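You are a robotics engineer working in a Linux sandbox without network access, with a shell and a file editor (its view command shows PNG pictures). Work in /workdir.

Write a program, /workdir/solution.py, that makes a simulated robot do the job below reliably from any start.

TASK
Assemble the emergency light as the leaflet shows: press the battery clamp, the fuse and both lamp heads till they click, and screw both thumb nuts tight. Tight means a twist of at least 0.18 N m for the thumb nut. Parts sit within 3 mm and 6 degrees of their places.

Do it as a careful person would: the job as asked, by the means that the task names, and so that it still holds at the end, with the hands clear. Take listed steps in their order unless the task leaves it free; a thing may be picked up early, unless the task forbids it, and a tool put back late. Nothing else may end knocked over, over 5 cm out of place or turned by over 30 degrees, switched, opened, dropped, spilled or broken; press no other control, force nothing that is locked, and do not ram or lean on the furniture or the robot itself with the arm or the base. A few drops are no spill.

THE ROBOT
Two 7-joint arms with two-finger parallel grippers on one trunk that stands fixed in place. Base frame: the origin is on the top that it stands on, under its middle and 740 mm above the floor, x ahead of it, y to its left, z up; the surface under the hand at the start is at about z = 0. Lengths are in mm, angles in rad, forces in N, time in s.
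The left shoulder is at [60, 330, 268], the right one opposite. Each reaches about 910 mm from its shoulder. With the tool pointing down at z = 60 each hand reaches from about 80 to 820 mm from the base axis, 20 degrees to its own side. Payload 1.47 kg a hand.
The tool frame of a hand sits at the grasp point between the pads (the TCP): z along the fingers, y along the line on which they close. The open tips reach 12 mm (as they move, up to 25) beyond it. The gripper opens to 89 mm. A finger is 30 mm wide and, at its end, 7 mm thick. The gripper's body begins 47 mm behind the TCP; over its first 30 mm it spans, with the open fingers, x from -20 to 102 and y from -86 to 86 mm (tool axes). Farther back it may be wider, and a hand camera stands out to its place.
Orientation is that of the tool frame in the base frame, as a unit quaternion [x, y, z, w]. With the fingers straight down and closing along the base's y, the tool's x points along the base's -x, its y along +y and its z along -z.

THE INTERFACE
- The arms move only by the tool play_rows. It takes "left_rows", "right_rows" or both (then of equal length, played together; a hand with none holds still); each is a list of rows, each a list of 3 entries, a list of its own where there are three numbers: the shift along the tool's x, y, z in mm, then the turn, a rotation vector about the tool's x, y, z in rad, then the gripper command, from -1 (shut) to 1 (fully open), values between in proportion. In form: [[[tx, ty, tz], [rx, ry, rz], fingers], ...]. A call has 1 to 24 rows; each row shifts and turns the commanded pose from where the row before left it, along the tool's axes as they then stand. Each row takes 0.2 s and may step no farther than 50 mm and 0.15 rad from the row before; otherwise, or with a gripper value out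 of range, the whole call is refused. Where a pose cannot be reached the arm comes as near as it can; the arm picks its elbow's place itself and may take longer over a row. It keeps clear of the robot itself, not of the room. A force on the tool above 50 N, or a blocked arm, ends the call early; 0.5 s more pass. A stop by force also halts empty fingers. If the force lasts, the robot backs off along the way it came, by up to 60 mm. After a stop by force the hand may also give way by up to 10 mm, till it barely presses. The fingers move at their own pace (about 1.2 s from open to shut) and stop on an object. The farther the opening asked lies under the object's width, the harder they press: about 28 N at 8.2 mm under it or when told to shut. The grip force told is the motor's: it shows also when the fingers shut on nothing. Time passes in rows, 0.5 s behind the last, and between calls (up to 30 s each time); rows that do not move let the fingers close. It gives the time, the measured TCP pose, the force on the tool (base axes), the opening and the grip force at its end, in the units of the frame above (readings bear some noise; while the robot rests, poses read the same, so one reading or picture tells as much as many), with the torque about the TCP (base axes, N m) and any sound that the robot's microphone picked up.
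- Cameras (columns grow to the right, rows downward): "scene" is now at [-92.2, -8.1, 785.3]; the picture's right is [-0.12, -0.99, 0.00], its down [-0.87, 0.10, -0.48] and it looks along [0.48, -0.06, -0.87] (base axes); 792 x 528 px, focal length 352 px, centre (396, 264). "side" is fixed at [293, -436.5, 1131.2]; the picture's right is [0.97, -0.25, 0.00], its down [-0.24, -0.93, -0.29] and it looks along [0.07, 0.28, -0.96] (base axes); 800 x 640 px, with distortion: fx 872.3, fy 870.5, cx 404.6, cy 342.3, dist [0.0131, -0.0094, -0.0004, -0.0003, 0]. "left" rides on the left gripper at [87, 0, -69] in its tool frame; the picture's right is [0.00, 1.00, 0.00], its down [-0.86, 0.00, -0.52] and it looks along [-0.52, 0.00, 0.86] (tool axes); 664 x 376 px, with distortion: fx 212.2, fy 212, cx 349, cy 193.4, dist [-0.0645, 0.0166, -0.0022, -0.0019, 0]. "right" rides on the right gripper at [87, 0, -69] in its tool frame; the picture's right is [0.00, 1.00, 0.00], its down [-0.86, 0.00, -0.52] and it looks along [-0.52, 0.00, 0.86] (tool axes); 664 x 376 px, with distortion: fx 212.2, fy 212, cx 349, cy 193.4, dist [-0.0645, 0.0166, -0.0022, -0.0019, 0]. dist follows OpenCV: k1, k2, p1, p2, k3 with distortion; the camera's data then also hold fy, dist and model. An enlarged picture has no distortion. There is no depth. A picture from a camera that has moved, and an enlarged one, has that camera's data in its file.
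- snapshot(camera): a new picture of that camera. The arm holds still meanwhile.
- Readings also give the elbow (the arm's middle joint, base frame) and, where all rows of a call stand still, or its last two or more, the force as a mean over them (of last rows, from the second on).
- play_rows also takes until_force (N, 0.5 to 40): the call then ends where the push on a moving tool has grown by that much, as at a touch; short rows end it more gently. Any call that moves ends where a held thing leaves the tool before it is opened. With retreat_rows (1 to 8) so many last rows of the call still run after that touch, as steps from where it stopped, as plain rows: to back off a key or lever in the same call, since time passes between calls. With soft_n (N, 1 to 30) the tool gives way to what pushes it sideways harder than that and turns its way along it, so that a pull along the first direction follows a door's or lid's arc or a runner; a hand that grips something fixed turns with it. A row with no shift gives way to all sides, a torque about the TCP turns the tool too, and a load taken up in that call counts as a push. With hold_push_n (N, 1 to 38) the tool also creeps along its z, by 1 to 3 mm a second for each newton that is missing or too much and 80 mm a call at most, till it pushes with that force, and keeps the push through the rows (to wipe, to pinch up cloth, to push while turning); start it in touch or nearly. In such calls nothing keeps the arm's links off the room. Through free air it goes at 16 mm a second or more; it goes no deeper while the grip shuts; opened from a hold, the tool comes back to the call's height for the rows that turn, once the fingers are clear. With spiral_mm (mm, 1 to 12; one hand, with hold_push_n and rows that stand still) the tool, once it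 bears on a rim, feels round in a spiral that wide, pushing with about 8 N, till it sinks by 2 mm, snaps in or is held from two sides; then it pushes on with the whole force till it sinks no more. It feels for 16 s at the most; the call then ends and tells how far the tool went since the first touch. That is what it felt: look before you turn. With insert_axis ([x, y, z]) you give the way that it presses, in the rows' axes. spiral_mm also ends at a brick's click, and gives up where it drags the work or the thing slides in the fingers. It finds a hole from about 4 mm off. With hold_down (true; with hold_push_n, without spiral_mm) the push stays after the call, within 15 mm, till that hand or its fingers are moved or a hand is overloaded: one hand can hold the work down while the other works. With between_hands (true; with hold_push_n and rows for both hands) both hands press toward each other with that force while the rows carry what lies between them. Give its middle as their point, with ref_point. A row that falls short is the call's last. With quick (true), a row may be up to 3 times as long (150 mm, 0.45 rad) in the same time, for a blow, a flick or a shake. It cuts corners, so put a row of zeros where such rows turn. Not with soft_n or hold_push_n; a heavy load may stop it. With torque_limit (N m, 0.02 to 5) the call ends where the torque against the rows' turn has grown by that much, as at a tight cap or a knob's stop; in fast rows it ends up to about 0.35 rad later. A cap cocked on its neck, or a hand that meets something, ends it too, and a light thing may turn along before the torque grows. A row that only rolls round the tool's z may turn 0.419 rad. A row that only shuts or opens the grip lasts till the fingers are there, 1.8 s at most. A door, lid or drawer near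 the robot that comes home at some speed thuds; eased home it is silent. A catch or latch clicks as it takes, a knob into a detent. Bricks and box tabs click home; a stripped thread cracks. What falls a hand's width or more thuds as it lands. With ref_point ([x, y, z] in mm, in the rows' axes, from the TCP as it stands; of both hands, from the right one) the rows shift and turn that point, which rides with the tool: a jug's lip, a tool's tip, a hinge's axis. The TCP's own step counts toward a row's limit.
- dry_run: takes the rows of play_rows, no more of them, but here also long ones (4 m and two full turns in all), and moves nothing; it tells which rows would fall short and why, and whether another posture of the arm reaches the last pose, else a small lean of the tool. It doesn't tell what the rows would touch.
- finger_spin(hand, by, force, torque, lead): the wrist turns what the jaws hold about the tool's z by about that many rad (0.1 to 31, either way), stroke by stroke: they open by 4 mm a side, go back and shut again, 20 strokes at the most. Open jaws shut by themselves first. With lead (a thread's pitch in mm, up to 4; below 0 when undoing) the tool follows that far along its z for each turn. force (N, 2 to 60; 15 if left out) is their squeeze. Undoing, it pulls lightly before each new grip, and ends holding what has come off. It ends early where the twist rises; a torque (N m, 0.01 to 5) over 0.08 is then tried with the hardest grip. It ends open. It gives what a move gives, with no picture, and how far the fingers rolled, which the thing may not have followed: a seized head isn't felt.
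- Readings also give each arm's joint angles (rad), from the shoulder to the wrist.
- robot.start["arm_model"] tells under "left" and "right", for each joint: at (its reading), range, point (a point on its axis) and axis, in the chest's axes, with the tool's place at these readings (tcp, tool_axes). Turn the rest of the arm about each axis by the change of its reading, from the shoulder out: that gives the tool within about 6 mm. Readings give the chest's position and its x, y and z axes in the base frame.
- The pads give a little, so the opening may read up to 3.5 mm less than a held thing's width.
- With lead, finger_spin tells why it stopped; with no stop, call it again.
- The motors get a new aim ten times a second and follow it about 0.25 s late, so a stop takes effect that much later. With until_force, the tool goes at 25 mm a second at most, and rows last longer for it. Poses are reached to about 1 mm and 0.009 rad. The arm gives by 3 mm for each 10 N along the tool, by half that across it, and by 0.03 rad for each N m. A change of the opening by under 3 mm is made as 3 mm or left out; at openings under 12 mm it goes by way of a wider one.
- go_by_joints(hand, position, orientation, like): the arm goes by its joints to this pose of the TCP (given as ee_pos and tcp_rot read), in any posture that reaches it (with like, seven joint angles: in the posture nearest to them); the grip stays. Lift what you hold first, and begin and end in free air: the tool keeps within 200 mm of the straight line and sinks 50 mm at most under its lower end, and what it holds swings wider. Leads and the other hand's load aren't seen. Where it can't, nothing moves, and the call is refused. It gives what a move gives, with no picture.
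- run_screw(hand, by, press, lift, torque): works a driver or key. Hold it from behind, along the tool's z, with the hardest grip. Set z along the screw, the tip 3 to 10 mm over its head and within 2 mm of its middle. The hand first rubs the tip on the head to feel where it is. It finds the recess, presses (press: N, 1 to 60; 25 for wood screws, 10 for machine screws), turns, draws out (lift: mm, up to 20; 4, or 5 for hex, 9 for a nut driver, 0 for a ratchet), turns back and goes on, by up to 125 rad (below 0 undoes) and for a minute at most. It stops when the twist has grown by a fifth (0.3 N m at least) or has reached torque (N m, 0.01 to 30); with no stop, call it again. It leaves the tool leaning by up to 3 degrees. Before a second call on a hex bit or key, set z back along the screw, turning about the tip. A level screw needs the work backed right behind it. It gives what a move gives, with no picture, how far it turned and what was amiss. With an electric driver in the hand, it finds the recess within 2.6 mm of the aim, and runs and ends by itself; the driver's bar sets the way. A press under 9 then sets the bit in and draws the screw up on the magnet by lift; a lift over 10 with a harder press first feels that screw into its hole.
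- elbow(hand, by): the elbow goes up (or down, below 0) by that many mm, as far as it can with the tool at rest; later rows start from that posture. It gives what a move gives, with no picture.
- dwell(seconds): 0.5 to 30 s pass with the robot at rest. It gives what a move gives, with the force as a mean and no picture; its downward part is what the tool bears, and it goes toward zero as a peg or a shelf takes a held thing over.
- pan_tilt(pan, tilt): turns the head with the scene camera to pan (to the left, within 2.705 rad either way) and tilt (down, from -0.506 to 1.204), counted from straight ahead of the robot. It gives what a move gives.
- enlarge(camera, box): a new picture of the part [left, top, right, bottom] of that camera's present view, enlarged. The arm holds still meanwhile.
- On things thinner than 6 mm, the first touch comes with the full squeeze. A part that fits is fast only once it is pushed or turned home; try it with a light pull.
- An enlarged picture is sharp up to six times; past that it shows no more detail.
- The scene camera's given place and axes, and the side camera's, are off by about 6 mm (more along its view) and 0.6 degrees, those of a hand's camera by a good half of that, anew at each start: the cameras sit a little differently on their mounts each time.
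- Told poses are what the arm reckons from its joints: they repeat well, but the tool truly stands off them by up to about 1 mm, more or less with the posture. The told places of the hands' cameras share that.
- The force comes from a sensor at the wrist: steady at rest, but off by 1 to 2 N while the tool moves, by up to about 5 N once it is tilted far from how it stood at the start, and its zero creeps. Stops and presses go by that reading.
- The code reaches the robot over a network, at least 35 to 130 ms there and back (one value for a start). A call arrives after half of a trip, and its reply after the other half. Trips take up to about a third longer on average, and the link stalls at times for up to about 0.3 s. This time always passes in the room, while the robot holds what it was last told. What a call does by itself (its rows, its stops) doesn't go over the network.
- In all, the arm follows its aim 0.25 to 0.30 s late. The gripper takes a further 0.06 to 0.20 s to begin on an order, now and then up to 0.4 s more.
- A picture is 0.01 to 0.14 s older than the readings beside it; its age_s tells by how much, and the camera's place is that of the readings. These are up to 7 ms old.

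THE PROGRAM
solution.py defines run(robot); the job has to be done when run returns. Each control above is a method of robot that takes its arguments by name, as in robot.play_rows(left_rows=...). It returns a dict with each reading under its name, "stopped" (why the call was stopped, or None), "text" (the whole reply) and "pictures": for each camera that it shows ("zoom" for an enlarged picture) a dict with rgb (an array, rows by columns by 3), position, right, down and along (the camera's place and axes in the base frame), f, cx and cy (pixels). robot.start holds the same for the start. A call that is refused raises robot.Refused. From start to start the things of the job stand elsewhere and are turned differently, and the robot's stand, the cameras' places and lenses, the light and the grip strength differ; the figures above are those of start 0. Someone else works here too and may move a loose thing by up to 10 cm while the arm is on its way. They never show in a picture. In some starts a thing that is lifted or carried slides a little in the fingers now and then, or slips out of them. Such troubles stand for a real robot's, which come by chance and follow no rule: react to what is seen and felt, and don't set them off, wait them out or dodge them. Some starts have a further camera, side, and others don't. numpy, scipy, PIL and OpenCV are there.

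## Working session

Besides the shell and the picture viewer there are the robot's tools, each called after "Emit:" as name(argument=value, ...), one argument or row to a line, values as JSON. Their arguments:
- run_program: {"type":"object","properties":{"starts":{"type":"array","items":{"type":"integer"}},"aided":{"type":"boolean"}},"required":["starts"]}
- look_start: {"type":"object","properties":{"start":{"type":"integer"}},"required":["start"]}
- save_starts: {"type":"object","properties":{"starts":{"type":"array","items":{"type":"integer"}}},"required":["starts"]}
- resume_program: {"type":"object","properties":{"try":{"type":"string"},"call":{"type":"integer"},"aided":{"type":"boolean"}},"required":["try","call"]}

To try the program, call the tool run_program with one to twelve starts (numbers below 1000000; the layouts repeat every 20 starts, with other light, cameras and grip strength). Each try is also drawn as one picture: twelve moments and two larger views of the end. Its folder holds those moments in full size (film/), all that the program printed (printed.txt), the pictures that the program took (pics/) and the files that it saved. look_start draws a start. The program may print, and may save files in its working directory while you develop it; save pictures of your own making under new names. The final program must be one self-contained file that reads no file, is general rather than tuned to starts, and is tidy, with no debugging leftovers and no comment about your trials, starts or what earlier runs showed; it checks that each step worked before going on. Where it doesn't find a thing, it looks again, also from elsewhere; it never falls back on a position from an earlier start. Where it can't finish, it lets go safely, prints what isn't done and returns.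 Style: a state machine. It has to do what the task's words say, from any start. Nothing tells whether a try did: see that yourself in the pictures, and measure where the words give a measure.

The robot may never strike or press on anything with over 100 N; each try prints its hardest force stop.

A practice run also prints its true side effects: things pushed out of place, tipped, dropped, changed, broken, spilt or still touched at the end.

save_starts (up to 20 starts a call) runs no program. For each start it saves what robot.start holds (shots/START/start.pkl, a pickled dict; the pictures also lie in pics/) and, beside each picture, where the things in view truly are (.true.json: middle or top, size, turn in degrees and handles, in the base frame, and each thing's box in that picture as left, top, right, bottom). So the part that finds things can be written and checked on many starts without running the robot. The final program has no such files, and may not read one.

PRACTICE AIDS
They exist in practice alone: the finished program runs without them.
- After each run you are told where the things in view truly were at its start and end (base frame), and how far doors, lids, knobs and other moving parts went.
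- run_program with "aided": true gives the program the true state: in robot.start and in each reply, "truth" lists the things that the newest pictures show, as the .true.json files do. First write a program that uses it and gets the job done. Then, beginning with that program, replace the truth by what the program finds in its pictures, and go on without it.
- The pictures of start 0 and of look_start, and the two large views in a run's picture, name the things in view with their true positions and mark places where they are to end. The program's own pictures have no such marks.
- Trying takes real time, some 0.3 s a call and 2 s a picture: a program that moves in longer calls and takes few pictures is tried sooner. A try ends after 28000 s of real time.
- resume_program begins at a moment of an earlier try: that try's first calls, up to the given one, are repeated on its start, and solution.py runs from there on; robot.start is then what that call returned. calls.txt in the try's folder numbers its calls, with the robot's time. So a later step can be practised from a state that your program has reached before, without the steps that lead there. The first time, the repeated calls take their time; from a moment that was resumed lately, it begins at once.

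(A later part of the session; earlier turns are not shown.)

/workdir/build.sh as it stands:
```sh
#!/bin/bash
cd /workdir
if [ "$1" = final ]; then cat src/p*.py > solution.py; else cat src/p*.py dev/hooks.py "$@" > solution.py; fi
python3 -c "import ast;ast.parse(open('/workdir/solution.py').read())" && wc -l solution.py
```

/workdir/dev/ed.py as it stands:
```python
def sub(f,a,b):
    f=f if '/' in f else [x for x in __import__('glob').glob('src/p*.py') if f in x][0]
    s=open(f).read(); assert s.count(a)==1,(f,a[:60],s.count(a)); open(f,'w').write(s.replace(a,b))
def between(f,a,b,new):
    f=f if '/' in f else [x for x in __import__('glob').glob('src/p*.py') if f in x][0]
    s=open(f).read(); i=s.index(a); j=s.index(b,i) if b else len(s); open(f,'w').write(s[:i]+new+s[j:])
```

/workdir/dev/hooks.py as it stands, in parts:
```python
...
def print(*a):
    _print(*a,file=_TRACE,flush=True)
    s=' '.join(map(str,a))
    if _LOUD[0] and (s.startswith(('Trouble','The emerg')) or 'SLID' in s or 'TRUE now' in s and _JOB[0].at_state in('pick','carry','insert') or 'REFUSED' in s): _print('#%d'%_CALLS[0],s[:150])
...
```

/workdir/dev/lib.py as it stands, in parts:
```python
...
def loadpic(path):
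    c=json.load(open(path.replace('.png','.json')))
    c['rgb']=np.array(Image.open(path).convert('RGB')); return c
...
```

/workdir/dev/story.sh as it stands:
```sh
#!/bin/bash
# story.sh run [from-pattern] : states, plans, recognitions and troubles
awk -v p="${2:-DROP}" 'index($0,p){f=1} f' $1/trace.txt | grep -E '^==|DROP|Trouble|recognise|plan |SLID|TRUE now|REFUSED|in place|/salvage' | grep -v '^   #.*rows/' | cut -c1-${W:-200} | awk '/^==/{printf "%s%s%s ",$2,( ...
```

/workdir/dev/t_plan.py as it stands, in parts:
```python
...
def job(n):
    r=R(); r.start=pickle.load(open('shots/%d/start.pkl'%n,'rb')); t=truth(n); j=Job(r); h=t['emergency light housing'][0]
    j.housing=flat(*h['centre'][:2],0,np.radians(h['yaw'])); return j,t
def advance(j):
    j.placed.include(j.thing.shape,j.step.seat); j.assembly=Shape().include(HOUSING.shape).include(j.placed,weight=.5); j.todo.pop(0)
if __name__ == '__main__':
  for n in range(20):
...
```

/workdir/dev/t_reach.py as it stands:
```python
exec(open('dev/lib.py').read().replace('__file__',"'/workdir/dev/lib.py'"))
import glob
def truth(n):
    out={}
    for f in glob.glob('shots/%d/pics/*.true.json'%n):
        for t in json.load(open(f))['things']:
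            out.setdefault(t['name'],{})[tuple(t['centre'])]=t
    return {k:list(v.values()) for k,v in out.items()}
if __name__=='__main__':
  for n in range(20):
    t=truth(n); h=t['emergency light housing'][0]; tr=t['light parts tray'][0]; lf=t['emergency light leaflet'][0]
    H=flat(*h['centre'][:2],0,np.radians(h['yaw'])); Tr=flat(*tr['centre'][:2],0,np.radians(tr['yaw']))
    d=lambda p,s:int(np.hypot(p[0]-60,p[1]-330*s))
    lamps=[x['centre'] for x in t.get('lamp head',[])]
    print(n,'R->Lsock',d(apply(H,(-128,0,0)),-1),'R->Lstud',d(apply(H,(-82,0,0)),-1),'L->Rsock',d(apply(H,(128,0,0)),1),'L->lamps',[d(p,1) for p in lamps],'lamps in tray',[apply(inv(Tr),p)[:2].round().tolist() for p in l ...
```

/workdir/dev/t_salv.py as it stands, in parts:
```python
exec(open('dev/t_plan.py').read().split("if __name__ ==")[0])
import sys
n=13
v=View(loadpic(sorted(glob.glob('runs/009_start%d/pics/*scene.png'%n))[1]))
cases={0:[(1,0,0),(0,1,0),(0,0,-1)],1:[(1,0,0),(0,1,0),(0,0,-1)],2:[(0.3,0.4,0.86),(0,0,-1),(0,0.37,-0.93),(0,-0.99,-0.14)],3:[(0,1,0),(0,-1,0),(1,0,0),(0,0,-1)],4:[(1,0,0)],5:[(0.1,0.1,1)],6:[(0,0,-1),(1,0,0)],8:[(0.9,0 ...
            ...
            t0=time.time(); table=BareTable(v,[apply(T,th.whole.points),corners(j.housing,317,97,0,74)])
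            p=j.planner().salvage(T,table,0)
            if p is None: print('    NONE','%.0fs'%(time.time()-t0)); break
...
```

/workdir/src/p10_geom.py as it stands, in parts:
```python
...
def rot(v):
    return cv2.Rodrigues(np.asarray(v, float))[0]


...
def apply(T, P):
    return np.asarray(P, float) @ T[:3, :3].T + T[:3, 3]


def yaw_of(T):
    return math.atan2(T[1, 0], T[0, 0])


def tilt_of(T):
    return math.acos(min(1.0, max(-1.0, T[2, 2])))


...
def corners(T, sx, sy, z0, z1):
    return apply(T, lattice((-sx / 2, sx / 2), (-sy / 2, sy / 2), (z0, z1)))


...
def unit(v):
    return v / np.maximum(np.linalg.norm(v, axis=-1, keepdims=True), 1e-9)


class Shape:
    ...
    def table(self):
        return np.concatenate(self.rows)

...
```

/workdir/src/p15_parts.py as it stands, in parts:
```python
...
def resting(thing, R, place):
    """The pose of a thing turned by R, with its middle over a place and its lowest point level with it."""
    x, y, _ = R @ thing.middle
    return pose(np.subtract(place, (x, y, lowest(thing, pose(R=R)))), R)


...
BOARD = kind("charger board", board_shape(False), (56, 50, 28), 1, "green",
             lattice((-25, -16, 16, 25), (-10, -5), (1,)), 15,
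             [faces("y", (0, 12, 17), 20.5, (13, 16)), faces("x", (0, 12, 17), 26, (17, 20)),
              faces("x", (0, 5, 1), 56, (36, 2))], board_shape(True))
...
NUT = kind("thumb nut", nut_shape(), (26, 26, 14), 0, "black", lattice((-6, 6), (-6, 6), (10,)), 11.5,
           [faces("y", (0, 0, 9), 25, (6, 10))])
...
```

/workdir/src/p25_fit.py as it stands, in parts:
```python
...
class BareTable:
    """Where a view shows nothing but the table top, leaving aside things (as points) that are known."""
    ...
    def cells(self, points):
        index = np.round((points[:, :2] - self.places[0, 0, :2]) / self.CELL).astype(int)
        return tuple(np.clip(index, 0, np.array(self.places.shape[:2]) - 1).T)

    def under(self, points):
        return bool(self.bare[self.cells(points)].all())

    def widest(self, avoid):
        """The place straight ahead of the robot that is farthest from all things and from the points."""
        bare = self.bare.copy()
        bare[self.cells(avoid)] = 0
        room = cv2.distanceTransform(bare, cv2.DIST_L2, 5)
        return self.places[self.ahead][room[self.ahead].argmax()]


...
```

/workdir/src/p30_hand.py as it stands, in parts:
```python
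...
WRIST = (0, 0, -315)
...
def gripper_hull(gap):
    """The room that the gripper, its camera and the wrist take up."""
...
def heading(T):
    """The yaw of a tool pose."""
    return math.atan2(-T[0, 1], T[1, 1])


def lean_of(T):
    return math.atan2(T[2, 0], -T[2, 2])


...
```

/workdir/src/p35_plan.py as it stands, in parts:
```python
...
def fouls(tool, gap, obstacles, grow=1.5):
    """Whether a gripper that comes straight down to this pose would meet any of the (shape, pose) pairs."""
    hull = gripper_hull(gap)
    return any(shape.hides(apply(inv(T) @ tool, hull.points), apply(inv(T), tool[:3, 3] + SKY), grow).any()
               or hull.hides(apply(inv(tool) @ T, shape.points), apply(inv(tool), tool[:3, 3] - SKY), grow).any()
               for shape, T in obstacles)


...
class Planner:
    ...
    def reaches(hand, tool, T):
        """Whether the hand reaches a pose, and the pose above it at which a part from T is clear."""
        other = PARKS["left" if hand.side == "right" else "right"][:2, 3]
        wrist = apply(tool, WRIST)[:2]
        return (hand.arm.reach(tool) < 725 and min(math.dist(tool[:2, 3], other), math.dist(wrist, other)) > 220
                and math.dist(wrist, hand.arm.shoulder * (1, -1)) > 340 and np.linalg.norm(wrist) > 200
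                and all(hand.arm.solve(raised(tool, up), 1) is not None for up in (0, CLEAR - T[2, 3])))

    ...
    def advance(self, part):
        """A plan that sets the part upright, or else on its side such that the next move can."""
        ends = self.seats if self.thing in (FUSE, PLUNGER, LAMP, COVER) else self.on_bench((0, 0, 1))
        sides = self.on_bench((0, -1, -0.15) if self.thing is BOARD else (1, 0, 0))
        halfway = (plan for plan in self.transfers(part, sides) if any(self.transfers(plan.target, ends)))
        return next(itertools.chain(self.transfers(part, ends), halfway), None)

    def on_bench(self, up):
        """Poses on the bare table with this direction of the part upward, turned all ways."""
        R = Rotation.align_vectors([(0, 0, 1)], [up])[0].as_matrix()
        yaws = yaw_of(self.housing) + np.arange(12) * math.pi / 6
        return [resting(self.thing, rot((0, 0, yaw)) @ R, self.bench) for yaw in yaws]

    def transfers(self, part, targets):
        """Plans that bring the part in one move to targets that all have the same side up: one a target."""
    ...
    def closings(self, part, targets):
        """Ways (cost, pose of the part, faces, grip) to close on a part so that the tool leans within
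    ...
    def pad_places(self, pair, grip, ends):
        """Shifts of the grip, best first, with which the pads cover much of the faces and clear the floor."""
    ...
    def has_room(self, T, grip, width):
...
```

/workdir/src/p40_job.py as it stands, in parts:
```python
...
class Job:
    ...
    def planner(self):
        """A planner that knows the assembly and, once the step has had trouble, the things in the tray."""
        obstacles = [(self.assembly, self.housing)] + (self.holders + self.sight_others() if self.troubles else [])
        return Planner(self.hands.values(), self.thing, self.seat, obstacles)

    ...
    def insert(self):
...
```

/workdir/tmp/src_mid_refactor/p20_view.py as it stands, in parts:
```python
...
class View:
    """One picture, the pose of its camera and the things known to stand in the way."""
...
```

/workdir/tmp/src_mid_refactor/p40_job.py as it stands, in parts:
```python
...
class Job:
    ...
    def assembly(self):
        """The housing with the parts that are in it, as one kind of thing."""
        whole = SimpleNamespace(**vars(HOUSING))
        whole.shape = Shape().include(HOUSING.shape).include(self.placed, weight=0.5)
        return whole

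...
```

```bash
cd /workdir && cat > dev/t_salv2.py <<'EOF'
exec(open('dev/t_plan.py').read().split("if __name__ ==")[0])
n=13
v=View(loadpic(sorted(glob.glob('runs/009_start%d/pics/*scene.png'%n))[1]))
for k,up in ((6,(0,0,-1)),(2,(0,0.37,-0.93))):
    j,t=job(n)
    for _ in range(k): advance(j)
    th=j.thing
    Q=Rotation.align_vectors([(0,0,1)],[unit(np.array(up,float))])[0].as_matrix()
    T=resting(th,rot((0,0,0.7))@Q,(330,-230,4)); table=BareTable(v,[apply(T,th.whole.points),corners(j.housing,317,97,0,74)])
    P=j.planner(); P.table=table; P.variant=0; P.bench=table.widest(apply(P.housing,P.assembly.points))
    sides=P.on_bench((0,-1,-0.15) if th is BOARD else (1,0,0)); ends=P.on_bench((0,0,1))
    print(th.name,'sides that can go on',[int(any(P.transfers(s,ends))) for s in sides])
    for B in P.on_bench(up)[:(3 if th is NUT else 12)]:
        print('  ',[(p.hand.side[0],round(heading(p.part@p.grip),1),[np.allclose(s,p.target) for s in sides].index(True)) for p in P.transfers(B,sides)])
EOF
python3 dev/t_salv2.py
```

```text
thumb nut sides that can go on [1, 0, 0, 0, 0, 1, 1, 1, 1, 1, 1, 1]
   []
   []
   []
charger board sides that can go on [1, 1, 0, 0, 0, 0, 0, 0, 0, 1, 1, 1]
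   [('r', -3.1, 4), ('r', -3.1, 5), ('r', -3.1, 6), ('r', 0.0, 3), ('r', 0.0, 7)]
   [('r', -2.6, 4), ('r', -2.6, 5), ('r', -2.6, 6)]
   []
   []
   []
   []
   []
   []
   []
   [('r', 1.6, 4), ('r', 1.6, 5), ('r', 1.6, 6)]
   [('r', 2.1, 4), ('r', 2.1, 5), ('r', 2.1, 6), ('r', -1.0, 3), ('r', -1.0, 7)]
   [('r', 2.7, 4), ('r', 2.7, 5), ('r', 2.7, 6), ('r', -0.5, 3), ('r', -0.5, 7)]
```

```bash
cd /workdir && cat > dev/t_salv3.py <<'EOF'
exec(open('dev/t_plan.py').read().split("if __name__ ==")[0])
n=13
v=View(loadpic(sorted(glob.glob('runs/009_start%d/pics/*scene.png'%n))[1]))
for k,up in ((6,(0,0,-1)),):
    j,t=job(n)
    for _ in range(k): advance(j)
    th=j.thing
    Q=Rotation.align_vectors([(0,0,1)],[unit(np.array(up,float))])[0].as_matrix()
    T=resting(th,rot((0,0,0.7))@Q,(330,-230,4)); table=BareTable(v,[apply(T,th.whole.points),corners(j.housing,317,97,0,74)])
    P=j.planner(); P.table=table; P.variant=0; P.bench=table.widest(apply(P.housing,P.assembly.points))
    sides=P.on_bench((1,0,0))
    for B in P.on_bench(up)[:3]:
        for c,TT,pair,grip in P.closings(B,sides):
            pp=P.pad_places(pair,grip,(TT,sides[0])); room=[G for G in pp if P.has_room(TT,G,pair.width)]
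            if pp: print('   lean %.2f %.2f'%(lean_of(TT@grip),lean_of(sides[0]@grip)),'head %.1f'%heading(TT@grip),len(pp),len(room),[P.reaches(h,TT@pp[0],TT) for h in P.hands],apply(TT@pp[0],WRIST).round())
Image.fromarray(table.bare[::-1,::-1]*255).resize((600,360)).save('tmp/bare.png')
EOF
python3 dev/t_salv3.py
```

```text
   lean 1.16 -0.41 head 1.6 2 0 [False, False] [253. 411. 151.]
   lean 1.16 -0.41 head 0.0 2 0 [True, False] [571. 115. 151.]
   lean 1.16 -0.41 head -1.5 2 1 [False, False] [ 275. -203.  151.]
   lean 1.16 -0.41 head -3.1 2 0 [False, np.False_] [-43.  93. 151.]
   lean 1.16 -0.41 head 2.1 2 2 [False, False] [101. 364. 151.]
   lean 1.16 -0.41 head 0.6 2 0 [False, False] [524. 267. 151.]
   lean 1.16 -0.41 head -1.0 2 0 [True, False] [ 427. -156.  151.]
   lean 1.16 -0.41 head -2.6 2 1 [np.False_, False] [  4. -59. 151.]
   lean 1.16 -0.41 head 2.7 2 2 [False, False] [ -7. 248. 151.]
   lean 1.16 -0.41 head 1.1 2 0 [False, False] [408. 375. 151.]
   lean 1.16 -0.41 head -0.5 2 0 [True, False] [535. -40. 151.]
   lean 1.16 -0.41 head -2.1 2 2 [False, False] [ 120. -167.  151.]
```

```bash
cd /workdir && cat >> dev/t_salv3.py <<'EOF'
im=np.dstack([table.bare*200]*3).astype(np.uint8)
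for c,TT,pair,grip in P.closings(P.on_bench(up)[1],sides):
    pp=P.pad_places(pair,grip,(TT,sides[0]))
    if pp and -1.2<heading(TT@grip)<0:
        tool=TT@pp[0]; hull=apply(tool,gripper_hull(33).points); im[table.cells(hull[hull[:,2]<68])]=(255,0,0)
        print(table.under(hull[hull[:,2]<68]),fouls(tool,33,P.obstacles,.5),fouls(tool,33,[(th.whole,TT)],0))
Image.fromarray(im[::-1,::-1]).resize((600,360)).save('tmp/bare.png')
EOF
python3 dev/t_salv3.py | tail -2
```

```text
   lean 1.16 -0.41 head -2.1 2 2 [False, False] [ 120. -167.  151.]
False False False
```

View /workdir/tmp/bare.png

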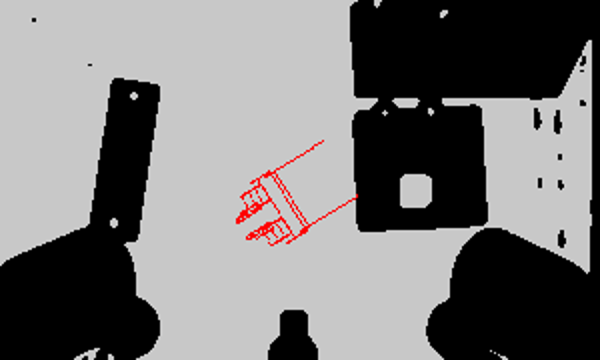

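```bash
cd /workdir && python3 - <<'EOF'
import sys; sys.path.insert(0,'dev')
from ed import *
sub('plan','''        return next(itertools.chain(self.transfers(part, ends), halfway), None)''','''        over = self.transfers(part, sides) if tilt_of(part) > 2.4 else ()
        return next(itertools.chain(self.transfers(part, ends), halfway, over), None)''')
sub('plan','''"""A plan that sets the part upright, or else on its side such that the next move can."""''','''"""A plan that sets the part upright, or else on its side, best such that the next move can."""''')
sub('plan','''yaws = yaw_of(self.housing) + np.arange(12) * math.pi / 6''','''yaws = yaw_of(self.housing) + (np.arange(12) + 0.4 * self.variant) * math.pi / 6''')
EOF
./build.sh dev/dropexp.py; sed -i 's/salvage(T,table,0)/salvage(T,table,1+2*r)/' dev/t_salv.py; (timeout 550 python3 dev/t_salv.py 2 > /tmp/a.txt 2>&1 & timeout 550 python3 dev/t_salv.py 6 8 > /tmp/b.txt 2>&1; wait); cut -c1-150 /tmp/a.txt /tmp/b.txt
```

```text
1982 solution.py
charger board (0.3, 0.4, 0.86)
     right w 20.5 pick lean -0.15 head 0.8 put lean 0.19 head -1.3 up [0. 0. 1.] at [264. 108.   0.]  tips [ 5.4 12.  18.4] 1s
charger board (0, 0, -1)
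     right w 56 pick lean -0.15 head 2.3 put lean -0.15 head 1.8 up [ 0.  0. -1.] at [264. 108.  28.]  tips [ 0.   6.6 11.9] 8s
     right w 56 pick lean -0.45 head 1.8 put lean 0.97 head -2.0 up [ 0.   -0.99 -0.15] at [259.  95.  25.]  tips [ 0.   8.  11.8] 6s
     left w 26 pick lean -0.00 head -2.0 put lean -0.00 head 1.6 up [ 0.   -0.99 -0.15] at [264. 122.  25.]  tips [ 0.  18.5 32.1] 3s
     right w 26 pick lean -0.55 head 1.6 put lean 1.17 head -1.1 up [0. 0. 1.] at [264. 108.   0.]  tips [ 0.  12.6 23.2] 0s
charger board (0, 0.37, -0.93)
     right w 56 pick lean 0.15 head 2.3 put lean 0.15 head -1.3 up [ 0.    0.37 -0.93] at [265. 103.  25.]  tips [-0.   2.5 11.7] 9s
     right w 56 pick lean -0.59 head 1.8 put lean 1.21 head -0.9 up [ 0.   -0.99 -0.15] at [273.  97.  25.]  tips [-0.  -2.3 14.6] 3s
     left w 26 pick lean 0.00 head 2.2 put lean 0.00 head -1.5 up [ 0.   -0.99 -0.15] at [264. 122.  25.]  tips [ 0.  18.5 32.1] 8s
     right w 26 pick lean -0.55 head 1.6 put lean 1.17 head -1.1 up [0. 0. 1.] at [264. 108.   0.]  tips [ 0.  12.6 23.2] 0s
charger board (0, -0.99, -0.14)
     right w 26 pick lean 0.15 head 2.3 put lean 0.16 head -1.3 up [ 0.   -0.99 -0.15] at [261. 121.  25.]  tips [ 0.  14.4 23. ] 4s
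     right w 26 pick lean -0.55 head 1.8 put lean 1.17 head -2.0 up [0. 0. 1.] at [264. 108.   0.]  tips [ 0.  12.6 23.2] 0s
thumb nut (0, 0, -1)
     right w 25 pick lean -0.15 head 2.3 put lean -0.15 head 2.3 up [ 0.  0. -1.] at [264. 104.  14.]  tips [ 1.2 -0.  10.5] 9s
     right w 25 pick lean 1.16 head -0.8 put lean -0.41 head 2.2 up [1. 0. 0.] at [268.  98.  13.]  tips [-4.7  0.  -1. ] 10s
     right w 25 pick lean 0.15 head -0.9 put lean 0.15 head -1.5 up [1. 0. 0.] at [264.  97.  13.]  tips [-9.1  0.  11.4] 6s
     left w 25 pick lean -0.54 head -1.5 put lean 1.03 head 0.5 up [0. 0. 1.] at [264. 104.   0.]  tips [-2.7  0.  14.4] 0s
thumb nut (1, 0, 0)
     right w 25 pick lean -0.15 head 0.7 put lean -0.15 head 1.8 up [1. 0. 0.] at [262. 111.  13.]  tips [-9.1  0.   6.6] 2s
     right w 25 pick lean -0.54 head 1.8 put lean 1.03 head -0.9 up [0. 0. 1.] at [264. 104.   0.]  tips [-2.7  0.  14.4] 0s
lamp head (0.9, 0, 0.44)
     left w 20 pick lean 0.15 head 0.7 put lean -0.30 head 1.3 up [1. 0. 0.] at [272. 131.  26.]  tips [-2.2  0.   5.1] 8s
     right w 52 pick lean 1.17 head -1.9 put lean -0.40 head 1.6 up [0. 0. 1.] at [492. 204.  25.] seat tips [ 1.2 -0.  37. ] 1s
lamp head (0, 0, -1)
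     right w 52 pick lean -0.15 head 2.3 put lean -0.15 head 1.8 up [ 0.  0. -1.] at [264. 104.  58.]  tips [ 0.8 -0.  54.8] 42s
     right w 52 pick lean -0.54 head -2.9 put lean 1.03 head -0.9 up [1. 0. 0.] at [282.  82.  26.]  tips [-8.1  0.  49.3] 33s
     left w 52 pick lean 0.00 head 2.2 put lean 0.00 head -0.5 up [1. 0. 0.] at [239. 117.  26.]  tips [-11.    0.   49.5] 18s
     right w 52 pick lean 1.17 head -0.5 put lean -0.40 head 1.6 up [0. 0. 1.] at [492. 204.  25.] seat tips [ 1.2 -0.  37. ] 0s
```

Emit:
run_program(
  starts=[8,13,17,10,2,5,14,19],
  aided=true,
)

```text
start 8: the program ran to its end; ended at 1408 s after 706 calls; force stops 0; side effects: none; picture: runs/016_start8/film.png
truly, at the start (base frame, mm): emergency light housing middle [495.0, 69.0, 37.0], turned -95.0 degrees; backup battery middle [371.0, -263.0, 26.0], turned -90.0 degrees; charger board middle [370.0, -173.0, 18.0], turned -90.0 degrees; test plunger middle [449.0, -332.0, 29.0], turned -90.0 degrees; light cover middle [388.0, 332.0, 18.0], turned 4.0 degrees; battery clamp middle [371.0, -340.0, 20.0], turned -90.0 degrees; blade fuse middle [296.0, -308.0, 14.0], turned -90.0 degrees; thumb nut middle [295.0, -163.0, 11.0], turned -90.0 degrees; lamp head middle [448.0, -167.0, 33.0], turned -90.0 degrees; thumb nut middle [296.0, -233.0, 11.0], turned -90.0 degrees; lamp head middle [449.0, -252.0, 33.0], turned -90.0 degrees; light parts tray middle [376.0, -248.0, 10.0], turned -90.0 degrees; emergency light leaflet middle [628.0, -327.0, 133.0], turned -91.0 degrees
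truly, at the end (base frame, mm): emergency light housing middle [494.0, 70.0, 37.0], turned -95.0 degrees; backup battery middle [498.0, 109.0, 28.0], turned -95.0 degrees; charger board middle [491.0, 28.0, 26.0], turned -96.0 degrees; test plunger middle [494.0, 69.0, 42.0], turned -95.0 degrees; light cover middle [494.0, 70.0, 42.0], turned 85.0 degrees; battery clamp middle [498.0, 109.0, 38.0], turned 85.0 degrees; blade fuse middle [475.0, 30.0, 28.0], turned -96.0 degrees; thumb nut middle [502.0, 151.0, 66.0], turned -17.0 degrees; lamp head middle [506.0, 197.0, 54.0], turned -95.0 degrees; thumb nut middle [487.0, -12.0, 66.0], turned -119.0 degrees; lamp head middle [482.0, -58.0, 54.0], turned -95.0 degrees; light parts tray middle [376.0, -248.0, 10.0], turned -90.0 degrees; emergency light leaflet middle [628.0, -327.0, 133.0], turned -91.0 degrees
clamp:travel DONE

start 13: the program ran to its end; ended at 1779 s after 897 calls; force stops 0; side effects: none; picture: runs/016_start13/film.png
truly, at the start (base frame, mm): emergency light housing middle [496.0, 76.0, 37.0], turned -88.0 degrees; backup battery middle [378.0, -266.0, 26.0], turned -87.0 degrees; charger board middle [373.0, -176.0, 18.0], turned -87.0 degrees; test plunger middle [460.0, -332.0, 29.0], turned -87.0 degrees; light cover middle [394.0, 338.0, 18.0], turned -9.0 degrees; battery clamp middle [382.0, -343.0, 20.0], turned -87.0 degrees; blade fuse middle [306.0, -315.0, 14.0], turned -87.0 degrees; thumb nut middle [298.0, -170.0, 11.0], turned -87.0 degrees; lamp head middle [451.0, -167.0, 33.0], turned -87.0 degrees; thumb nut middle [301.0, -240.0, 11.0], turned -87.0 degrees; lamp head middle [455.0, -252.0, 33.0], turned -87.0 degrees; light parts tray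 middle [382.0, -251.0, 10.0], turned -87.0 degrees; emergency light leaflet middle [622.0, -320.0, 133.0], turned -90.0 degrees
truly, at the end (base frame, mm): emergency light housing middle [495.0, 77.0, 37.0], turned -88.0 degrees; backup battery middle [494.0, 117.0, 28.0], turned 92.0 degrees; charger board middle [497.0, 35.0, 26.0], turned -88.0 degrees; test plunger middle [495.0, 77.0, 42.0], turned -85.0 degrees; light cover middle [495.0, 77.0, 42.0], turned 92.0 degrees; battery clamp middle [494.0, 116.0, 38.0], turned -87.0 degrees; blade fuse middle [481.0, 34.0, 28.0], turned -88.0 degrees; thumb nut middle [493.0, 158.0, 66.0], turned -97.0 degrees; lamp head middle [491.0, 204.0, 54.0], turned -31.0 degrees; thumb nut middle [498.0, -5.0, 66.0], turned -103.0 degrees; lamp head middle [500.0, -51.0, 54.0], turned 126.0 degrees; light parts tray middle [382.0, -251.0, 10.0], turned -87.0 degrees; emergency light leaflet middle [624.0, -320.0, 133.0], turned -91.0 degrees
battery:lift nut:lift head:travel head:travel DONE

start 17: the program ran to its end; ended at 3529 s after 1509 calls; force stops 0; side effects: none; picture: runs/016_start17/film.png
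truly, at the start (base frame, mm): emergency light housing middle [499.0, 85.0, 37.0], turned -89.0 degrees; backup battery middle [362.0, -255.0, 26.0], turned -90.0 degrees; charger board middle [363.0, -165.0, 18.0], turned -90.0 degrees; test plunger middle [440.0, -325.0, 29.0], turned -90.0 degrees; light cover middle [408.0, 349.0, 18.0], turned -3.0 degrees; battery clamp middle [362.0, -332.0, 20.0], turned -90.0 degrees; blade fuse middle [287.0, -299.0, 14.0], turned -90.0 degrees; thumb nut middle [288.0, -154.0, 11.0], turned -90.0 degrees; lamp head middle [441.0, -160.0, 33.0], turned -90.0 degrees; thumb nut middle [287.0, -224.0, 11.0], turned -90.0 degrees; lamp head middle [440.0, -245.0, 33.0], turned -90.0 degrees; light parts tray middle [367.0, -240.0, 10.0], turned -90.0 degrees; emergency light leaflet middle [625.0, -306.0, 133.0], turned -90.0 degrees
truly, at the end (base frame, mm): emergency light housing middle [437.0, 85.0, 37.0], turned -83.0 degrees; backup battery middle [433.0, 125.0, 28.0], turned 97.0 degrees; charger board middle [442.0, 45.0, 26.0], turned -83.0 degrees; test plunger middle [412.0, 102.0, 12.0], turned -173.0 degrees; light cover middle [408.0, 349.0, 18.0], turned -3.0 degrees; battery clamp middle [433.0, 125.0, 38.0], turned -83.0 degrees; blade fuse middle [427.0, 44.0, 28.0], turned 97.0 degrees; thumb nut middle [288.0, -154.0, 11.0], turned -90.0 degrees; lamp head middle [441.0, -160.0, 33.0], turned -90.0 degrees; thumb nut middle [287.0, -224.0, 11.0], turned -90.0 degrees; lamp head middle [440.0, -245.0, 33.0], turned -90.0 degrees; light parts tray middle [367.0, -240.0, 10.0], turned -90.0 degrees; emergency light leaflet middle [625.0, -306.0, 133.0], turned -90.0 degrees
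battery:travel clamp:lift board:travel fuse:travel plunger:seat NOT DONE from test plunger

start 10: the program ran to its end; ended at 2742 s after 1440 calls; force stops 0; side effects: none; picture: runs/016_start10/film.png
truly, at the start (base frame, mm): emergency light housing middle [504.0, 30.0, 37.0], turned -96.0 degrees; backup battery middle [385.0, -305.0, 26.0], turned -90.0 degrees; charger board middle [385.0, -215.0, 18.0], turned -90.0 degrees; test plunger middle [463.0, -375.0, 29.0], turned -90.0 degrees; light cover middle [410.0, 280.0, 18.0], turned -7.0 degrees; battery clamp middle [385.0, -382.0, 20.0], turned -90.0 degrees; blade fuse middle [310.0, -350.0, 14.0], turned -90.0 degrees; thumb nut middle [310.0, -205.0, 11.0], turned -90.0 degrees; lamp head middle [463.0, -210.0, 33.0], turned -90.0 degrees; thumb nut middle [310.0, -275.0, 11.0], turned -90.0 degrees; lamp head middle [463.0, -295.0, 33.0], turned -90.0 degrees; light parts tray middle [390.0, -290.0, 10.0], turned -90.0 degrees; emergency light leaflet middle [631.0, -389.0, 133.0], turned -90.0 degrees
truly, at the end (base frame, mm): emergency light housing middle [319.0, 376.0, 37.0], turned 174.0 degrees; backup battery middle [358.0, 372.0, 28.0], turned 174.0 degrees; charger board middle [277.0, 381.0, 26.0], turned 172.0 degrees; test plunger middle [319.0, 376.0, 42.0], turned -176.0 degrees; light cover middle [319.0, 377.0, 42.0], turned -6.0 degrees; battery clamp middle [359.0, 372.0, 38.0], turned 174.0 degrees; blade fuse middle [279.0, 397.0, 28.0], turned 172.0 degrees; thumb nut middle [277.0, -404.0, 11.0], turned -158.0 degrees; lamp head middle [321.0, -286.0, 33.0], turned -19.0 degrees; thumb nut middle [401.0, 367.0, 66.0], turned 54.0 degrees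; lamp head middle [402.0, -310.0, 33.0], turned -26.0 degrees; light parts tray middle [376.0, -378.0, 10.0], turned -17.0 degrees; emergency light leaflet middle [654.0, -390.0, 133.0], turned -90.0 degrees
battery:travel clamp:lift fuse:lift plunger:travel NOT DONE from thumb nut

start 2: the program ran to its end; ended at 3126 s after 1609 calls; force stops 0; side effects: none; picture: runs/016_start2/film.png
truly, at the start (base frame, mm): emergency light housing middle [490.0, 79.0, 37.0], turned -70.0 degrees; backup battery middle [374.0, -268.0, 26.0], turned -91.0 degrees; charger board middle [375.0, -178.0, 18.0], turned -91.0 degrees; test plunger middle [451.0, -339.0, 29.0], turned -91.0 degrees; light cover middle [393.0, 348.0, 18.0], turned 11.0 degrees; battery clamp middle [372.0, -345.0, 20.0], turned -91.0 degrees; blade fuse middle [298.0, -311.0, 14.0], turned -91.0 degrees; thumb nut middle [300.0, -166.0, 11.0], turned -91.0 degrees; lamp head middle [453.0, -174.0, 33.0], turned -91.0 degrees; thumb nut middle [299.0, -236.0, 11.0], turned -91.0 degrees; lamp head middle [452.0, -259.0, 33.0], turned -91.0 degrees; light parts tray middle [379.0, -253.0, 10.0], turned -91.0 degrees; emergency light leaflet middle [628.0, -336.0, 133.0], turned -88.0 degrees
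truly, at the end (base frame, mm): emergency light housing middle [488.0, 79.0, 37.0], turned -70.0 degrees; backup battery middle [474.0, 117.0, 28.0], turned -70.0 degrees; charger board middle [503.0, 41.0, 26.0], turned -70.0 degrees; test plunger middle [488.0, 79.0, 42.0], turned 96.0 degrees; light cover middle [488.0, 80.0, 42.0], turned 110.0 degrees; battery clamp middle [474.0, 117.0, 38.0], turned 111.0 degrees; blade fuse middle [488.0, 35.0, 28.0], turned -70.0 degrees; thumb nut middle [460.0, 156.0, 66.0], turned -85.0 degrees; lamp head middle [444.0, 199.0, 54.0], turned 58.0 degrees; thumb nut middle [517.0, 2.0, 66.0], turned -90.0 degrees; lamp head middle [533.0, -41.0, 54.0], turned 58.0 degrees; light parts tray middle [379.0, -253.0, 10.0], turned -91.0 degrees; emergency light leaflet middle [628.0, -336.0, 133.0], turned -88.0 degrees
battery:travel clamp:travel plunger:travel head:travel head:travel DONE

start 5: the program ran to its end; ended at 1712 s after 819 calls; force stops 0; side effects: none; picture: runs/016_start5/film.png
truly, at the start (base frame, mm): emergency light housing middle [496.0, 66.0, 37.0], turned -83.0 degrees; backup battery middle [369.0, -266.0, 26.0], turned -94.0 degrees; charger board middle [375.0, -176.0, 18.0], turned -94.0 degrees; test plunger middle [442.0, -341.0, 29.0], turned -94.0 degrees; light cover middle [409.0, 320.0, 18.0], turned -3.0 degrees; battery clamp middle [364.0, -342.0, 20.0], turned -94.0 degrees; blade fuse middle [291.0, -305.0, 14.0], turned -94.0 degrees; thumb nut middle [301.0, -161.0, 11.0], turned -94.0 degrees; lamp head middle [453.0, -176.0, 33.0], turned -94.0 degrees; thumb nut middle [296.0, -231.0, 11.0], turned -94.0 degrees; lamp head middle [447.0, -261.0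, 33.0], turned -94.0 degrees; light parts tray middle [375.0, -251.0, 10.0], turned -94.0 degrees; emergency light leaflet middle [622.0, -320.0, 133.0], turned -90.0 degrees
truly, at the end (base frame, mm): emergency light housing middle [495.0, 66.0, 37.0], turned -84.0 degrees; backup battery middle [491.0, 106.0, 28.0], turned -83.0 degrees; charger board middle [500.0, 25.0, 26.0], turned -84.0 degrees; test plunger middle [495.0, 66.0, 42.0], turned -96.0 degrees; light cover middle [495.0, 67.0, 42.0], turned 96.0 degrees; battery clamp middle [491.0, 106.0, 38.0], turned 97.0 degrees; blade fuse middle [484.0, 23.0, 28.0], turned -84.0 degrees; thumb nut middle [486.0, 148.0, 66.0], turned -95.0 degrees; lamp head middle [481.0, 193.0, 54.0], turned -88.0 degrees; thumb nut middle [505.0, -15.0, 66.0], turned -100.0 degrees; lamp head middle [510.0, -61.0, 54.0], turned -88.0 degrees; light parts tray middle [375.0, -251.0, 10.0], turned -94.0 degrees; emergency light leaflet middle [622.0, -320.0, 133.0], turned -90.0 degrees
clamp:travel nut:lift DONE

start 14: the program ran to its end; ended at 1490 s after 536 calls; force stops 0; side effects: none; picture: runs/016_start14/film.png
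truly, at the start (base frame, mm): emergency light housing middle [505.0, 81.0, 37.0], turned -103.0 degrees; backup battery middle [362.0, -263.0, 26.0], turned -84.0 degrees; charger board middle [353.0, -173.0, 18.0], turned -84.0 degrees; test plunger middle [447.0, -324.0, 29.0], turned -84.0 degrees; light cover middle [392.0, 327.0, 18.0], turned -3.0 degrees; battery clamp middle [370.0, -339.0, 20.0], turned -84.0 degrees; blade fuse middle [292.0, -316.0, 14.0], turned -84.0 degrees; thumb nut middle [277.0, -171.0, 11.0], turned -84.0 degrees; lamp head middle [430.0, -160.0, 33.0], turned -84.0 degrees; thumb nut middle [285.0, -241.0, 11.0], turned -84.0 degrees; lamp head middle [439.0, -245.0, 33.0], turned -84.0 degrees; light parts tray middle [366.0, -247.0, 10.0], turned -84.0 degrees; emergency light leaflet middle [621.0, -321.0, 133.0], turned -88.0 degrees
truly, at the end (base frame, mm): emergency light housing middle [505.0, 81.0, 37.0], turned -103.0 degrees; backup battery middle [514.0, 119.0, 28.0], turned -103.0 degrees; charger board middle [496.0, 41.0, 26.0], turned -103.0 degrees; test plunger middle [447.0, -324.0, 29.0], turned -84.0 degrees; light cover middle [392.0, 327.0, 18.0], turned -3.0 degrees; battery clamp middle [514.0, 120.0, 38.0], turned -103.0 degrees; blade fuse middle [281.0, -275.0, 7.0], turned 139.0 degrees; thumb nut middle [277.0, -171.0, 11.0], turned -84.0 degrees; lamp head middle [430.0, -160.0, 33.0], turned -84.0 degrees; thumb nut middle [284.0, -240.0, 11.0], turned -84.0 degrees; lamp head middle [439.0, -245.0, 33.0], turned -84.0 degrees; light parts tray middle [366.0, -247.0, 10.0], turned -84.0 degrees; emergency light leaflet middle [621.0, -321.0, 133.0], turned -88.0 degrees
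board:lift fuse:travel NOT DONE from fuse

start 19: the program ran to its end; ended at 1659 s after 854 calls; force stops 0; side effects: none; picture: runs/016_start19/film.png
truly, at the start (base frame, mm): emergency light housing middle [481.0, 95.0, 37.0], turned -97.0 degrees; backup battery middle [382.0, -264.0, 26.0], turned -90.0 degrees; charger board middle [381.0, -174.0, 18.0], turned -90.0 degrees; test plunger middle [461.0, -333.0, 29.0], turned -90.0 degrees; light cover middle [400.0, 353.0, 18.0], turned 6.0 degrees; battery clamp middle [383.0, -341.0, 20.0], turned -90.0 degrees; blade fuse middle [307.0, -309.0, 14.0], turned -90.0 degrees; thumb nut middle [306.0, -164.0, 11.0], turned -90.0 degrees; lamp head middle [459.0, -168.0, 33.0], turned -90.0 degrees; thumb nut middle [307.0, -234.0, 11.0], turned -90.0 degrees; lamp head middle [460.0, -253.0, 33.0], turned -90.0 degrees; light parts tray middle [387.0, -249.0, 10.0], turned -90.0 degrees; emergency light leaflet middle [629.0, -299.0, 133.0], turned -89.0 degrees
truly, at the end (base frame, mm): emergency light housing middle [480.0, 95.0, 37.0], turned -97.0 degrees; backup battery middle [485.0, 134.0, 28.0], turned -97.0 degrees; charger board middle [475.0, 55.0, 26.0], turned -97.0 degrees; test plunger middle [480.0, 95.0, 42.0], turned -12.0 degrees; light cover middle [480.0, 95.0, 42.0], turned 83.0 degrees; battery clamp middle [485.0, 135.0, 38.0], turned -98.0 degrees; blade fuse middle [459.0, 57.0, 28.0], turned -98.0 degrees; thumb nut middle [490.0, 176.0, 66.0], turned -111.0 degrees; lamp head middle [496.0, 222.0, 54.0], turned -97.0 degrees; thumb nut middle [470.0, 14.0, 66.0], turned -113.0 degrees; lamp head middle [464.0, -32.0, 54.0], turned -92.0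 degrees; light parts tray middle [387.0, -249.0, 10.0], turned -90.0 degrees; emergency light leaflet middle [629.0, -299.0, 133.0], turned -89.0 degrees
clamp:seat plunger:seat DONE
```

```bash
cd /workdir; echo '### 10'; grep -n "TRUE now emergency light housing\|TRUE now light parts tray" runs/016_start10/trace.txt | head; W=170 N=70 dev/story.sh runs/016_start10 "DROP test plunger"
```

```text
### 10
877:  TRUE now light parts tray [412.0, -271.0, 10.0] yaw 7.0 tilt 0
1181:  TRUE now light parts tray [425.0, -286.0, 10.0] yaw 0.0 tilt 0
1458:  TRUE now emergency light housing [482.0, -125.0, 66.0] yaw -100.0 tilt 12
1467:  TRUE now light parts tray [376.0, -378.0, 10.0] yaw -17.0 tilt 0
1485:  TRUE now emergency light housing [511.0, 169.0, 37.0] yaw -121.0 tilt 0
1629:  TRUE now emergency light housing [411.0, 63.0, 65.0] yaw -142.0 tilt 11
1653:  TRUE now emergency light housing [426.0, 320.0, 37.0] yaw -147.0 tilt 0
1714:  TRUE now emergency light housing [286.0, 297.0, 65.0] yaw 171.0 tilt 11
1738:  TRUE now emergency light housing [319.0, 376.0, 37.0] yaw 174.0 tilt 0
DROP test plunger travel [ 479. -221.  105.]
Trouble in carry: dropped
back_off#467 search#469 inspect#469   TRUE now test plunger [517.0, -371.0, 6.0] yaw 0.0 tilt 90
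  recognise test plunger 3 sure 0.16 [466.4, -298.9, 50.0] up [-0.17, -0.3, -0.94] tilt 160 true [] d141 5.6s
search#478 search#481 inspect#481   recognise test plunger 3 sure 0.60 [517.0, -372.7, 6.0] up [-0.14, 0.98, 0.15] tilt 81 true [([517.0, -371.0, 6.0], 90, 0.0)] d143 5.6s
salvage#490   plan right w 12 pick lean -0.00 head 1.6 put lean 0.15 head -0.9 up [1. 0. 0.] at [262.  91.   6.]  tips [-2.4  0.  33.6]
Trouble in salvage: the test plunger is not where it was seen
back_off#502 search#502 inspect#502   recognise test plunger 3 sure 0.61 [517.0, -372.6, 6.2] up [0.04, 0.99, 0.15] tilt 82 true [([517.0, -371.0, 6.0], 90, 0.0)] d148 5.7s
salvage#511   plan right w 12 pick lean -0.00 head -1.6 put lean -0.15 head 2.4 up [1. 0. 0.] at [258.  88.   6.]  tips [-2.4  0.  33.6]
   #524 t947 r go_by_joints/salvage p[516.5, -363.7, 135.8] F[0.9, -0.4, 1.2] gap 19.6/0.0 
  fit/salvage d [-0.05, 0.81, 1.95] r[0.005, 0.0, -0.003] at [516.5, -396.1, 4.5] share 0.63 n290 d153 0.1s
Trouble in salvage: stopped in row 7 (right hand): the force on the tool changed by as much as was asked; the commanded pose now lies on the row's line, as far along as t
back_off#529 search#532 inspect#532   TRUE now emergency light leaflet [634.0, -389.0, 133.0] yaw -90.0 tilt 0
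  recognise test plunger 3 sure 0.61 [516.9, -372.7, 6.2] up [-0.06, -0.99, 0.15] tilt 81 true [([517.0, -371.0, 6.0], 90, 0.0)] d154 5.9s
salvage#541 drag#547 search#560 inspect#560   TRUE now emergency light leaflet [651.0, -389.0, 133.0] yaw -90.0 tilt 0
  recognise test plunger 3 sure 0.76 [519.3, -373.0, 5.6] up [0.15, 0.99, 0.07] tilt 86 true [([519.0, -371.0, 6.0], 90, 0.0)] d159 5.9s
salvage#569   plan right w 12 pick lean -0.00 head 1.6 put lean 0.07 head -0.8 up [1. 0. 0.] at [260.  90.   6.]  tips [-3.7  0.  32.7]
   #582 t1066 r go_by_joints/salvage p[519.3, -364.0, 133.1] F[0.8, -0.1, 1.3] gap 20.0/0.0 
  fit/salvage d [-0.09, -0.3, 0.94] r[0.001, 0.0, -0.002] at [519.5, -397.4, 4.9] share 0.67 n316 d164 0.1s
Trouble in salvage: stopped in row 6 (right hand): the force on the tool changed by as much as was asked; the commanded pose now lies on the row's line, as far along as t
back_off#587 search#590 inspect#590   recognise test plunger 3 sure 0.69 [519.5, -373.2, 5.1] up [0.15, 0.99, -0.01] tilt 91 true [([519.0, -371.0, 6.0], 90, 0.0)] d165 6.0s
salvage#599   plan right w 12 pick lean -0.00 head -1.6 put lean 0.01 head 2.5 up [1. 0. 0.] at [257.  86.   6.]  tips [-3.1  0.  34. ]
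   #612 t1123 r go_by_joints/salvage p[519.0, -362.0, 133.0] F[1.0, -0.4, 1.8] gap 20.0/0.1 
  fit/salvage d [-0.07, 0.22, 0.35] r[0.021, 0.0, -0.001] at [519.4, -395.1, 5.2] share 0.71 n296 d170 0.1s
Trouble in salvage: stopped in row 6 (right hand): the force on the tool changed by as much as was asked; the commanded pose now lies on the row's line, as far along as t
back_off#617 search#620 inspect#620   recognise test plunger 3 sure 0.82 [519.5, -373.1, 4.3] up [0.12, 0.99, -0.01] tilt 91 true [([519.0, -371.0, 6.0], 90, 0.0)] d171 6.0s
salvage#629 drag#635 search#648 inspect#648   TRUE now emergency light leaflet [654.0, -389.0, 133.0] yaw -90.0 tilt 0
  recognise test plunger 3 sure 0.66 [519.3, -373.4, 4.6] up [0.11, 0.99, -0.02] tilt 91 true [([519.0, -371.0, 6.0], 90, 0.0)] d176 4.6s
salvage#657   plan right w 12 pick lean 0.15 head 1.6 put lean 0.13 head -0.7 up [1. 0. 0.] at [258.  88.   6.]  tips [-0.9  0.  32.9]
   #670 t1241 r go_by_joints/salvage p[519.6, -360.9, 134.6] F[0.9, -0.7, 1.5] gap 20.0/0.1 
  fit/salvage d [0.07, 0.03, 0.31] r[0.003, 0.0, 0.001] at [519.4, -397.8, 5.4] share 0.64 n318 d181 0.1s
set_aside#678 Trouble in set_aside: the test plunger is not in the fingers
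back_off#682 search#685 inspect#685   TRUE now test plunger [478.0, -86.0, 12.0] yaw 157.0 tilt 90
  TRUE now thumb nut [325.0, -343.0, 11.0] yaw -135.0 tilt 180
  TRUE now lamp head [323.0, -208.0, 33.0] yaw 4.0 tilt 0
  TRUE now thumb nut [310.0, -376.0, 11.0] yaw 21.0 tilt 0
  TRUE now lamp head [408.0, -199.0, 33.0] yaw -5.0 tilt 0
  TRUE now light parts tray [412.0, -271.0, 10.0] yaw 7.0 tilt 0
  recognise test plunger 3 sure 0.00 [323.5, 58.2, -2.6] up [-0.13, 0.99, -0.02] tilt 91 true [] d182 5.2s
search#694 search#697 search#700 search#703 search#708 search#713 inspect#713   recognise test plunger 3 sure 0.75 [477.4, -88.3, 11.1] up [0.08, 1.0, 0.02] tilt 89 true [([478.0, -86.0, 12.0], 90, 157.0)] d188 7.0s
salvage#722   plan right w 12 pick lean -0.00 head 1.2 put lean 0.02 head -0.8 up [1. 0. 0.] at [260.  90.   6.]  tips [-4.2  0.  51.9]
   #735 t1373 r go_by_joints/salvage p[490.1, -60.5, 132.5] F[0.7, -1.0, 1.4] gap 20.0/0.1 
  fit/salvage d [0.24, 0.5, -1.3] r[0.015, -0.007, -0.001] at [469.3, -107.8, 8.9] share 0.67 n257 d193 0.1s
set_aside#743 search#752 inspect#752   TRUE now test plunger [274.0, 73.0, 6.0] yaw 41.0 tilt 90
  recognise test plunger 3 sure 0.85 [274.3, 72.2, 5.6] up [-0.02, 1.0, 0.01] tilt 89 true [([274.0, 73.0, 6.0], 90, 41.0)] d194 5.6s
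salvage#763   plan right w 12 pick lean 1.17 head -0.9 put lean -0.40 head 1.5 up [0. 0. 1.] at [504.  30.  18.] seat tips [ 9.7 -0.  18.2]
   #776 t1450 r go_by_joints/salvage p[284.4, 61.8, 130.5] F[0.4, -0.6, 0.9] gap 20.4/0.1 
  fit/salvage d [0.07, 0.21, 0.76] r[0.002, 0.002, -0.001] at [257.8, 93.3, 6.2] share 0.52 n300 d199 0.1s
carry#783    #786 go_by_joints REFUSED it found no way there; nothing moved
insert#793   TRUE held test plunger off(tool) [-0.8, 1.6, -2.3] tilt 1 SLID
Trouble in insert: the test plunger stops 6.1 mm short
back_off#810 carry#810   TRUE held test plunger off(tool) [-0.9, 1.4, -2.5] tilt 1 SLID
  TRUE held test plunger off(tool) [-0.9, 1.3, -2.6] tilt 1 SLID
insert#817   TRUE held test plunger off(tool) [-0.2, 1.2, -2.5] tilt 1 SLID
check#842   TRUE now test plunger [504.0, 30.0, 42.0] yaw -110.0 tilt 0
The test plunger is in place.
find:cover#849 pick:cover#852   plan left w 56 pick lean 0.00 head 3.0 put lean 0.00 head -1.7 up [0. 0. 1.] at [504.  30.  24.] seat tips [ 0.  0. 15.]
carry#862 insert#869 check#897   TRUE now light cover [503.0, 30.0, 42.0] yaw 84.0 tilt 0
The cover is in place.
find:thumb#903 pick:thumb#910   plan right w 25 pick lean 0.00 head -1.6 put lean 0.00 head -1.7 up [0. 0. 1.] at [512. 111.  59.] seat tips [0.  0.  2.5]
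Trouble in pick: the thumb nut is not in the fingers
back_off#920 search#925 inspect#925   TRUE now thumb nut [331.0, -347.0, 11.0] yaw -141.0 tilt 180
  TRUE now lamp head [345.0, -213.0, 33.0] yaw -4.0 tilt 0
  TRUE now lamp head [429.0, -214.0, 33.0] yaw -13.0 tilt 0
  TRUE now light parts tray [425.0, -286.0, 10.0] yaw 0.0 tilt 0
  recognise thumb nut 3 sure 0.93 [311.7, -376.1, 8.9] up [0.0, 0.01, 1.0] tilt 0 true [([331.0, -347.0, 11.0], 180, -141.0), ([311.0, -376.0, 11.0], 0, 19.0)] d239 5.9s
pick:thumb#934 salvage#937   plan right w 25 pick lean 0.15 head 1.6 put lean 0.15 head -1.5 up [0. 0. 1.] at [272. 108.   0.]  tips [ 2.9 -0.   3.5]
   #950 t1681 r go_by_joints/salvage p[311.8, -375.1, 133.1] F[0.6, -0.9, 1.6] gap 32.9/0.1 
  fit/salvage d [-0.14, -0.58, 1.57] r[-0.008, 0.008, -0.0] at [311.5, -376.8, 3.5] share 0.90 n305 d246 0.1s
Trouble in salvage: the thumb nut is not in the fingers
```

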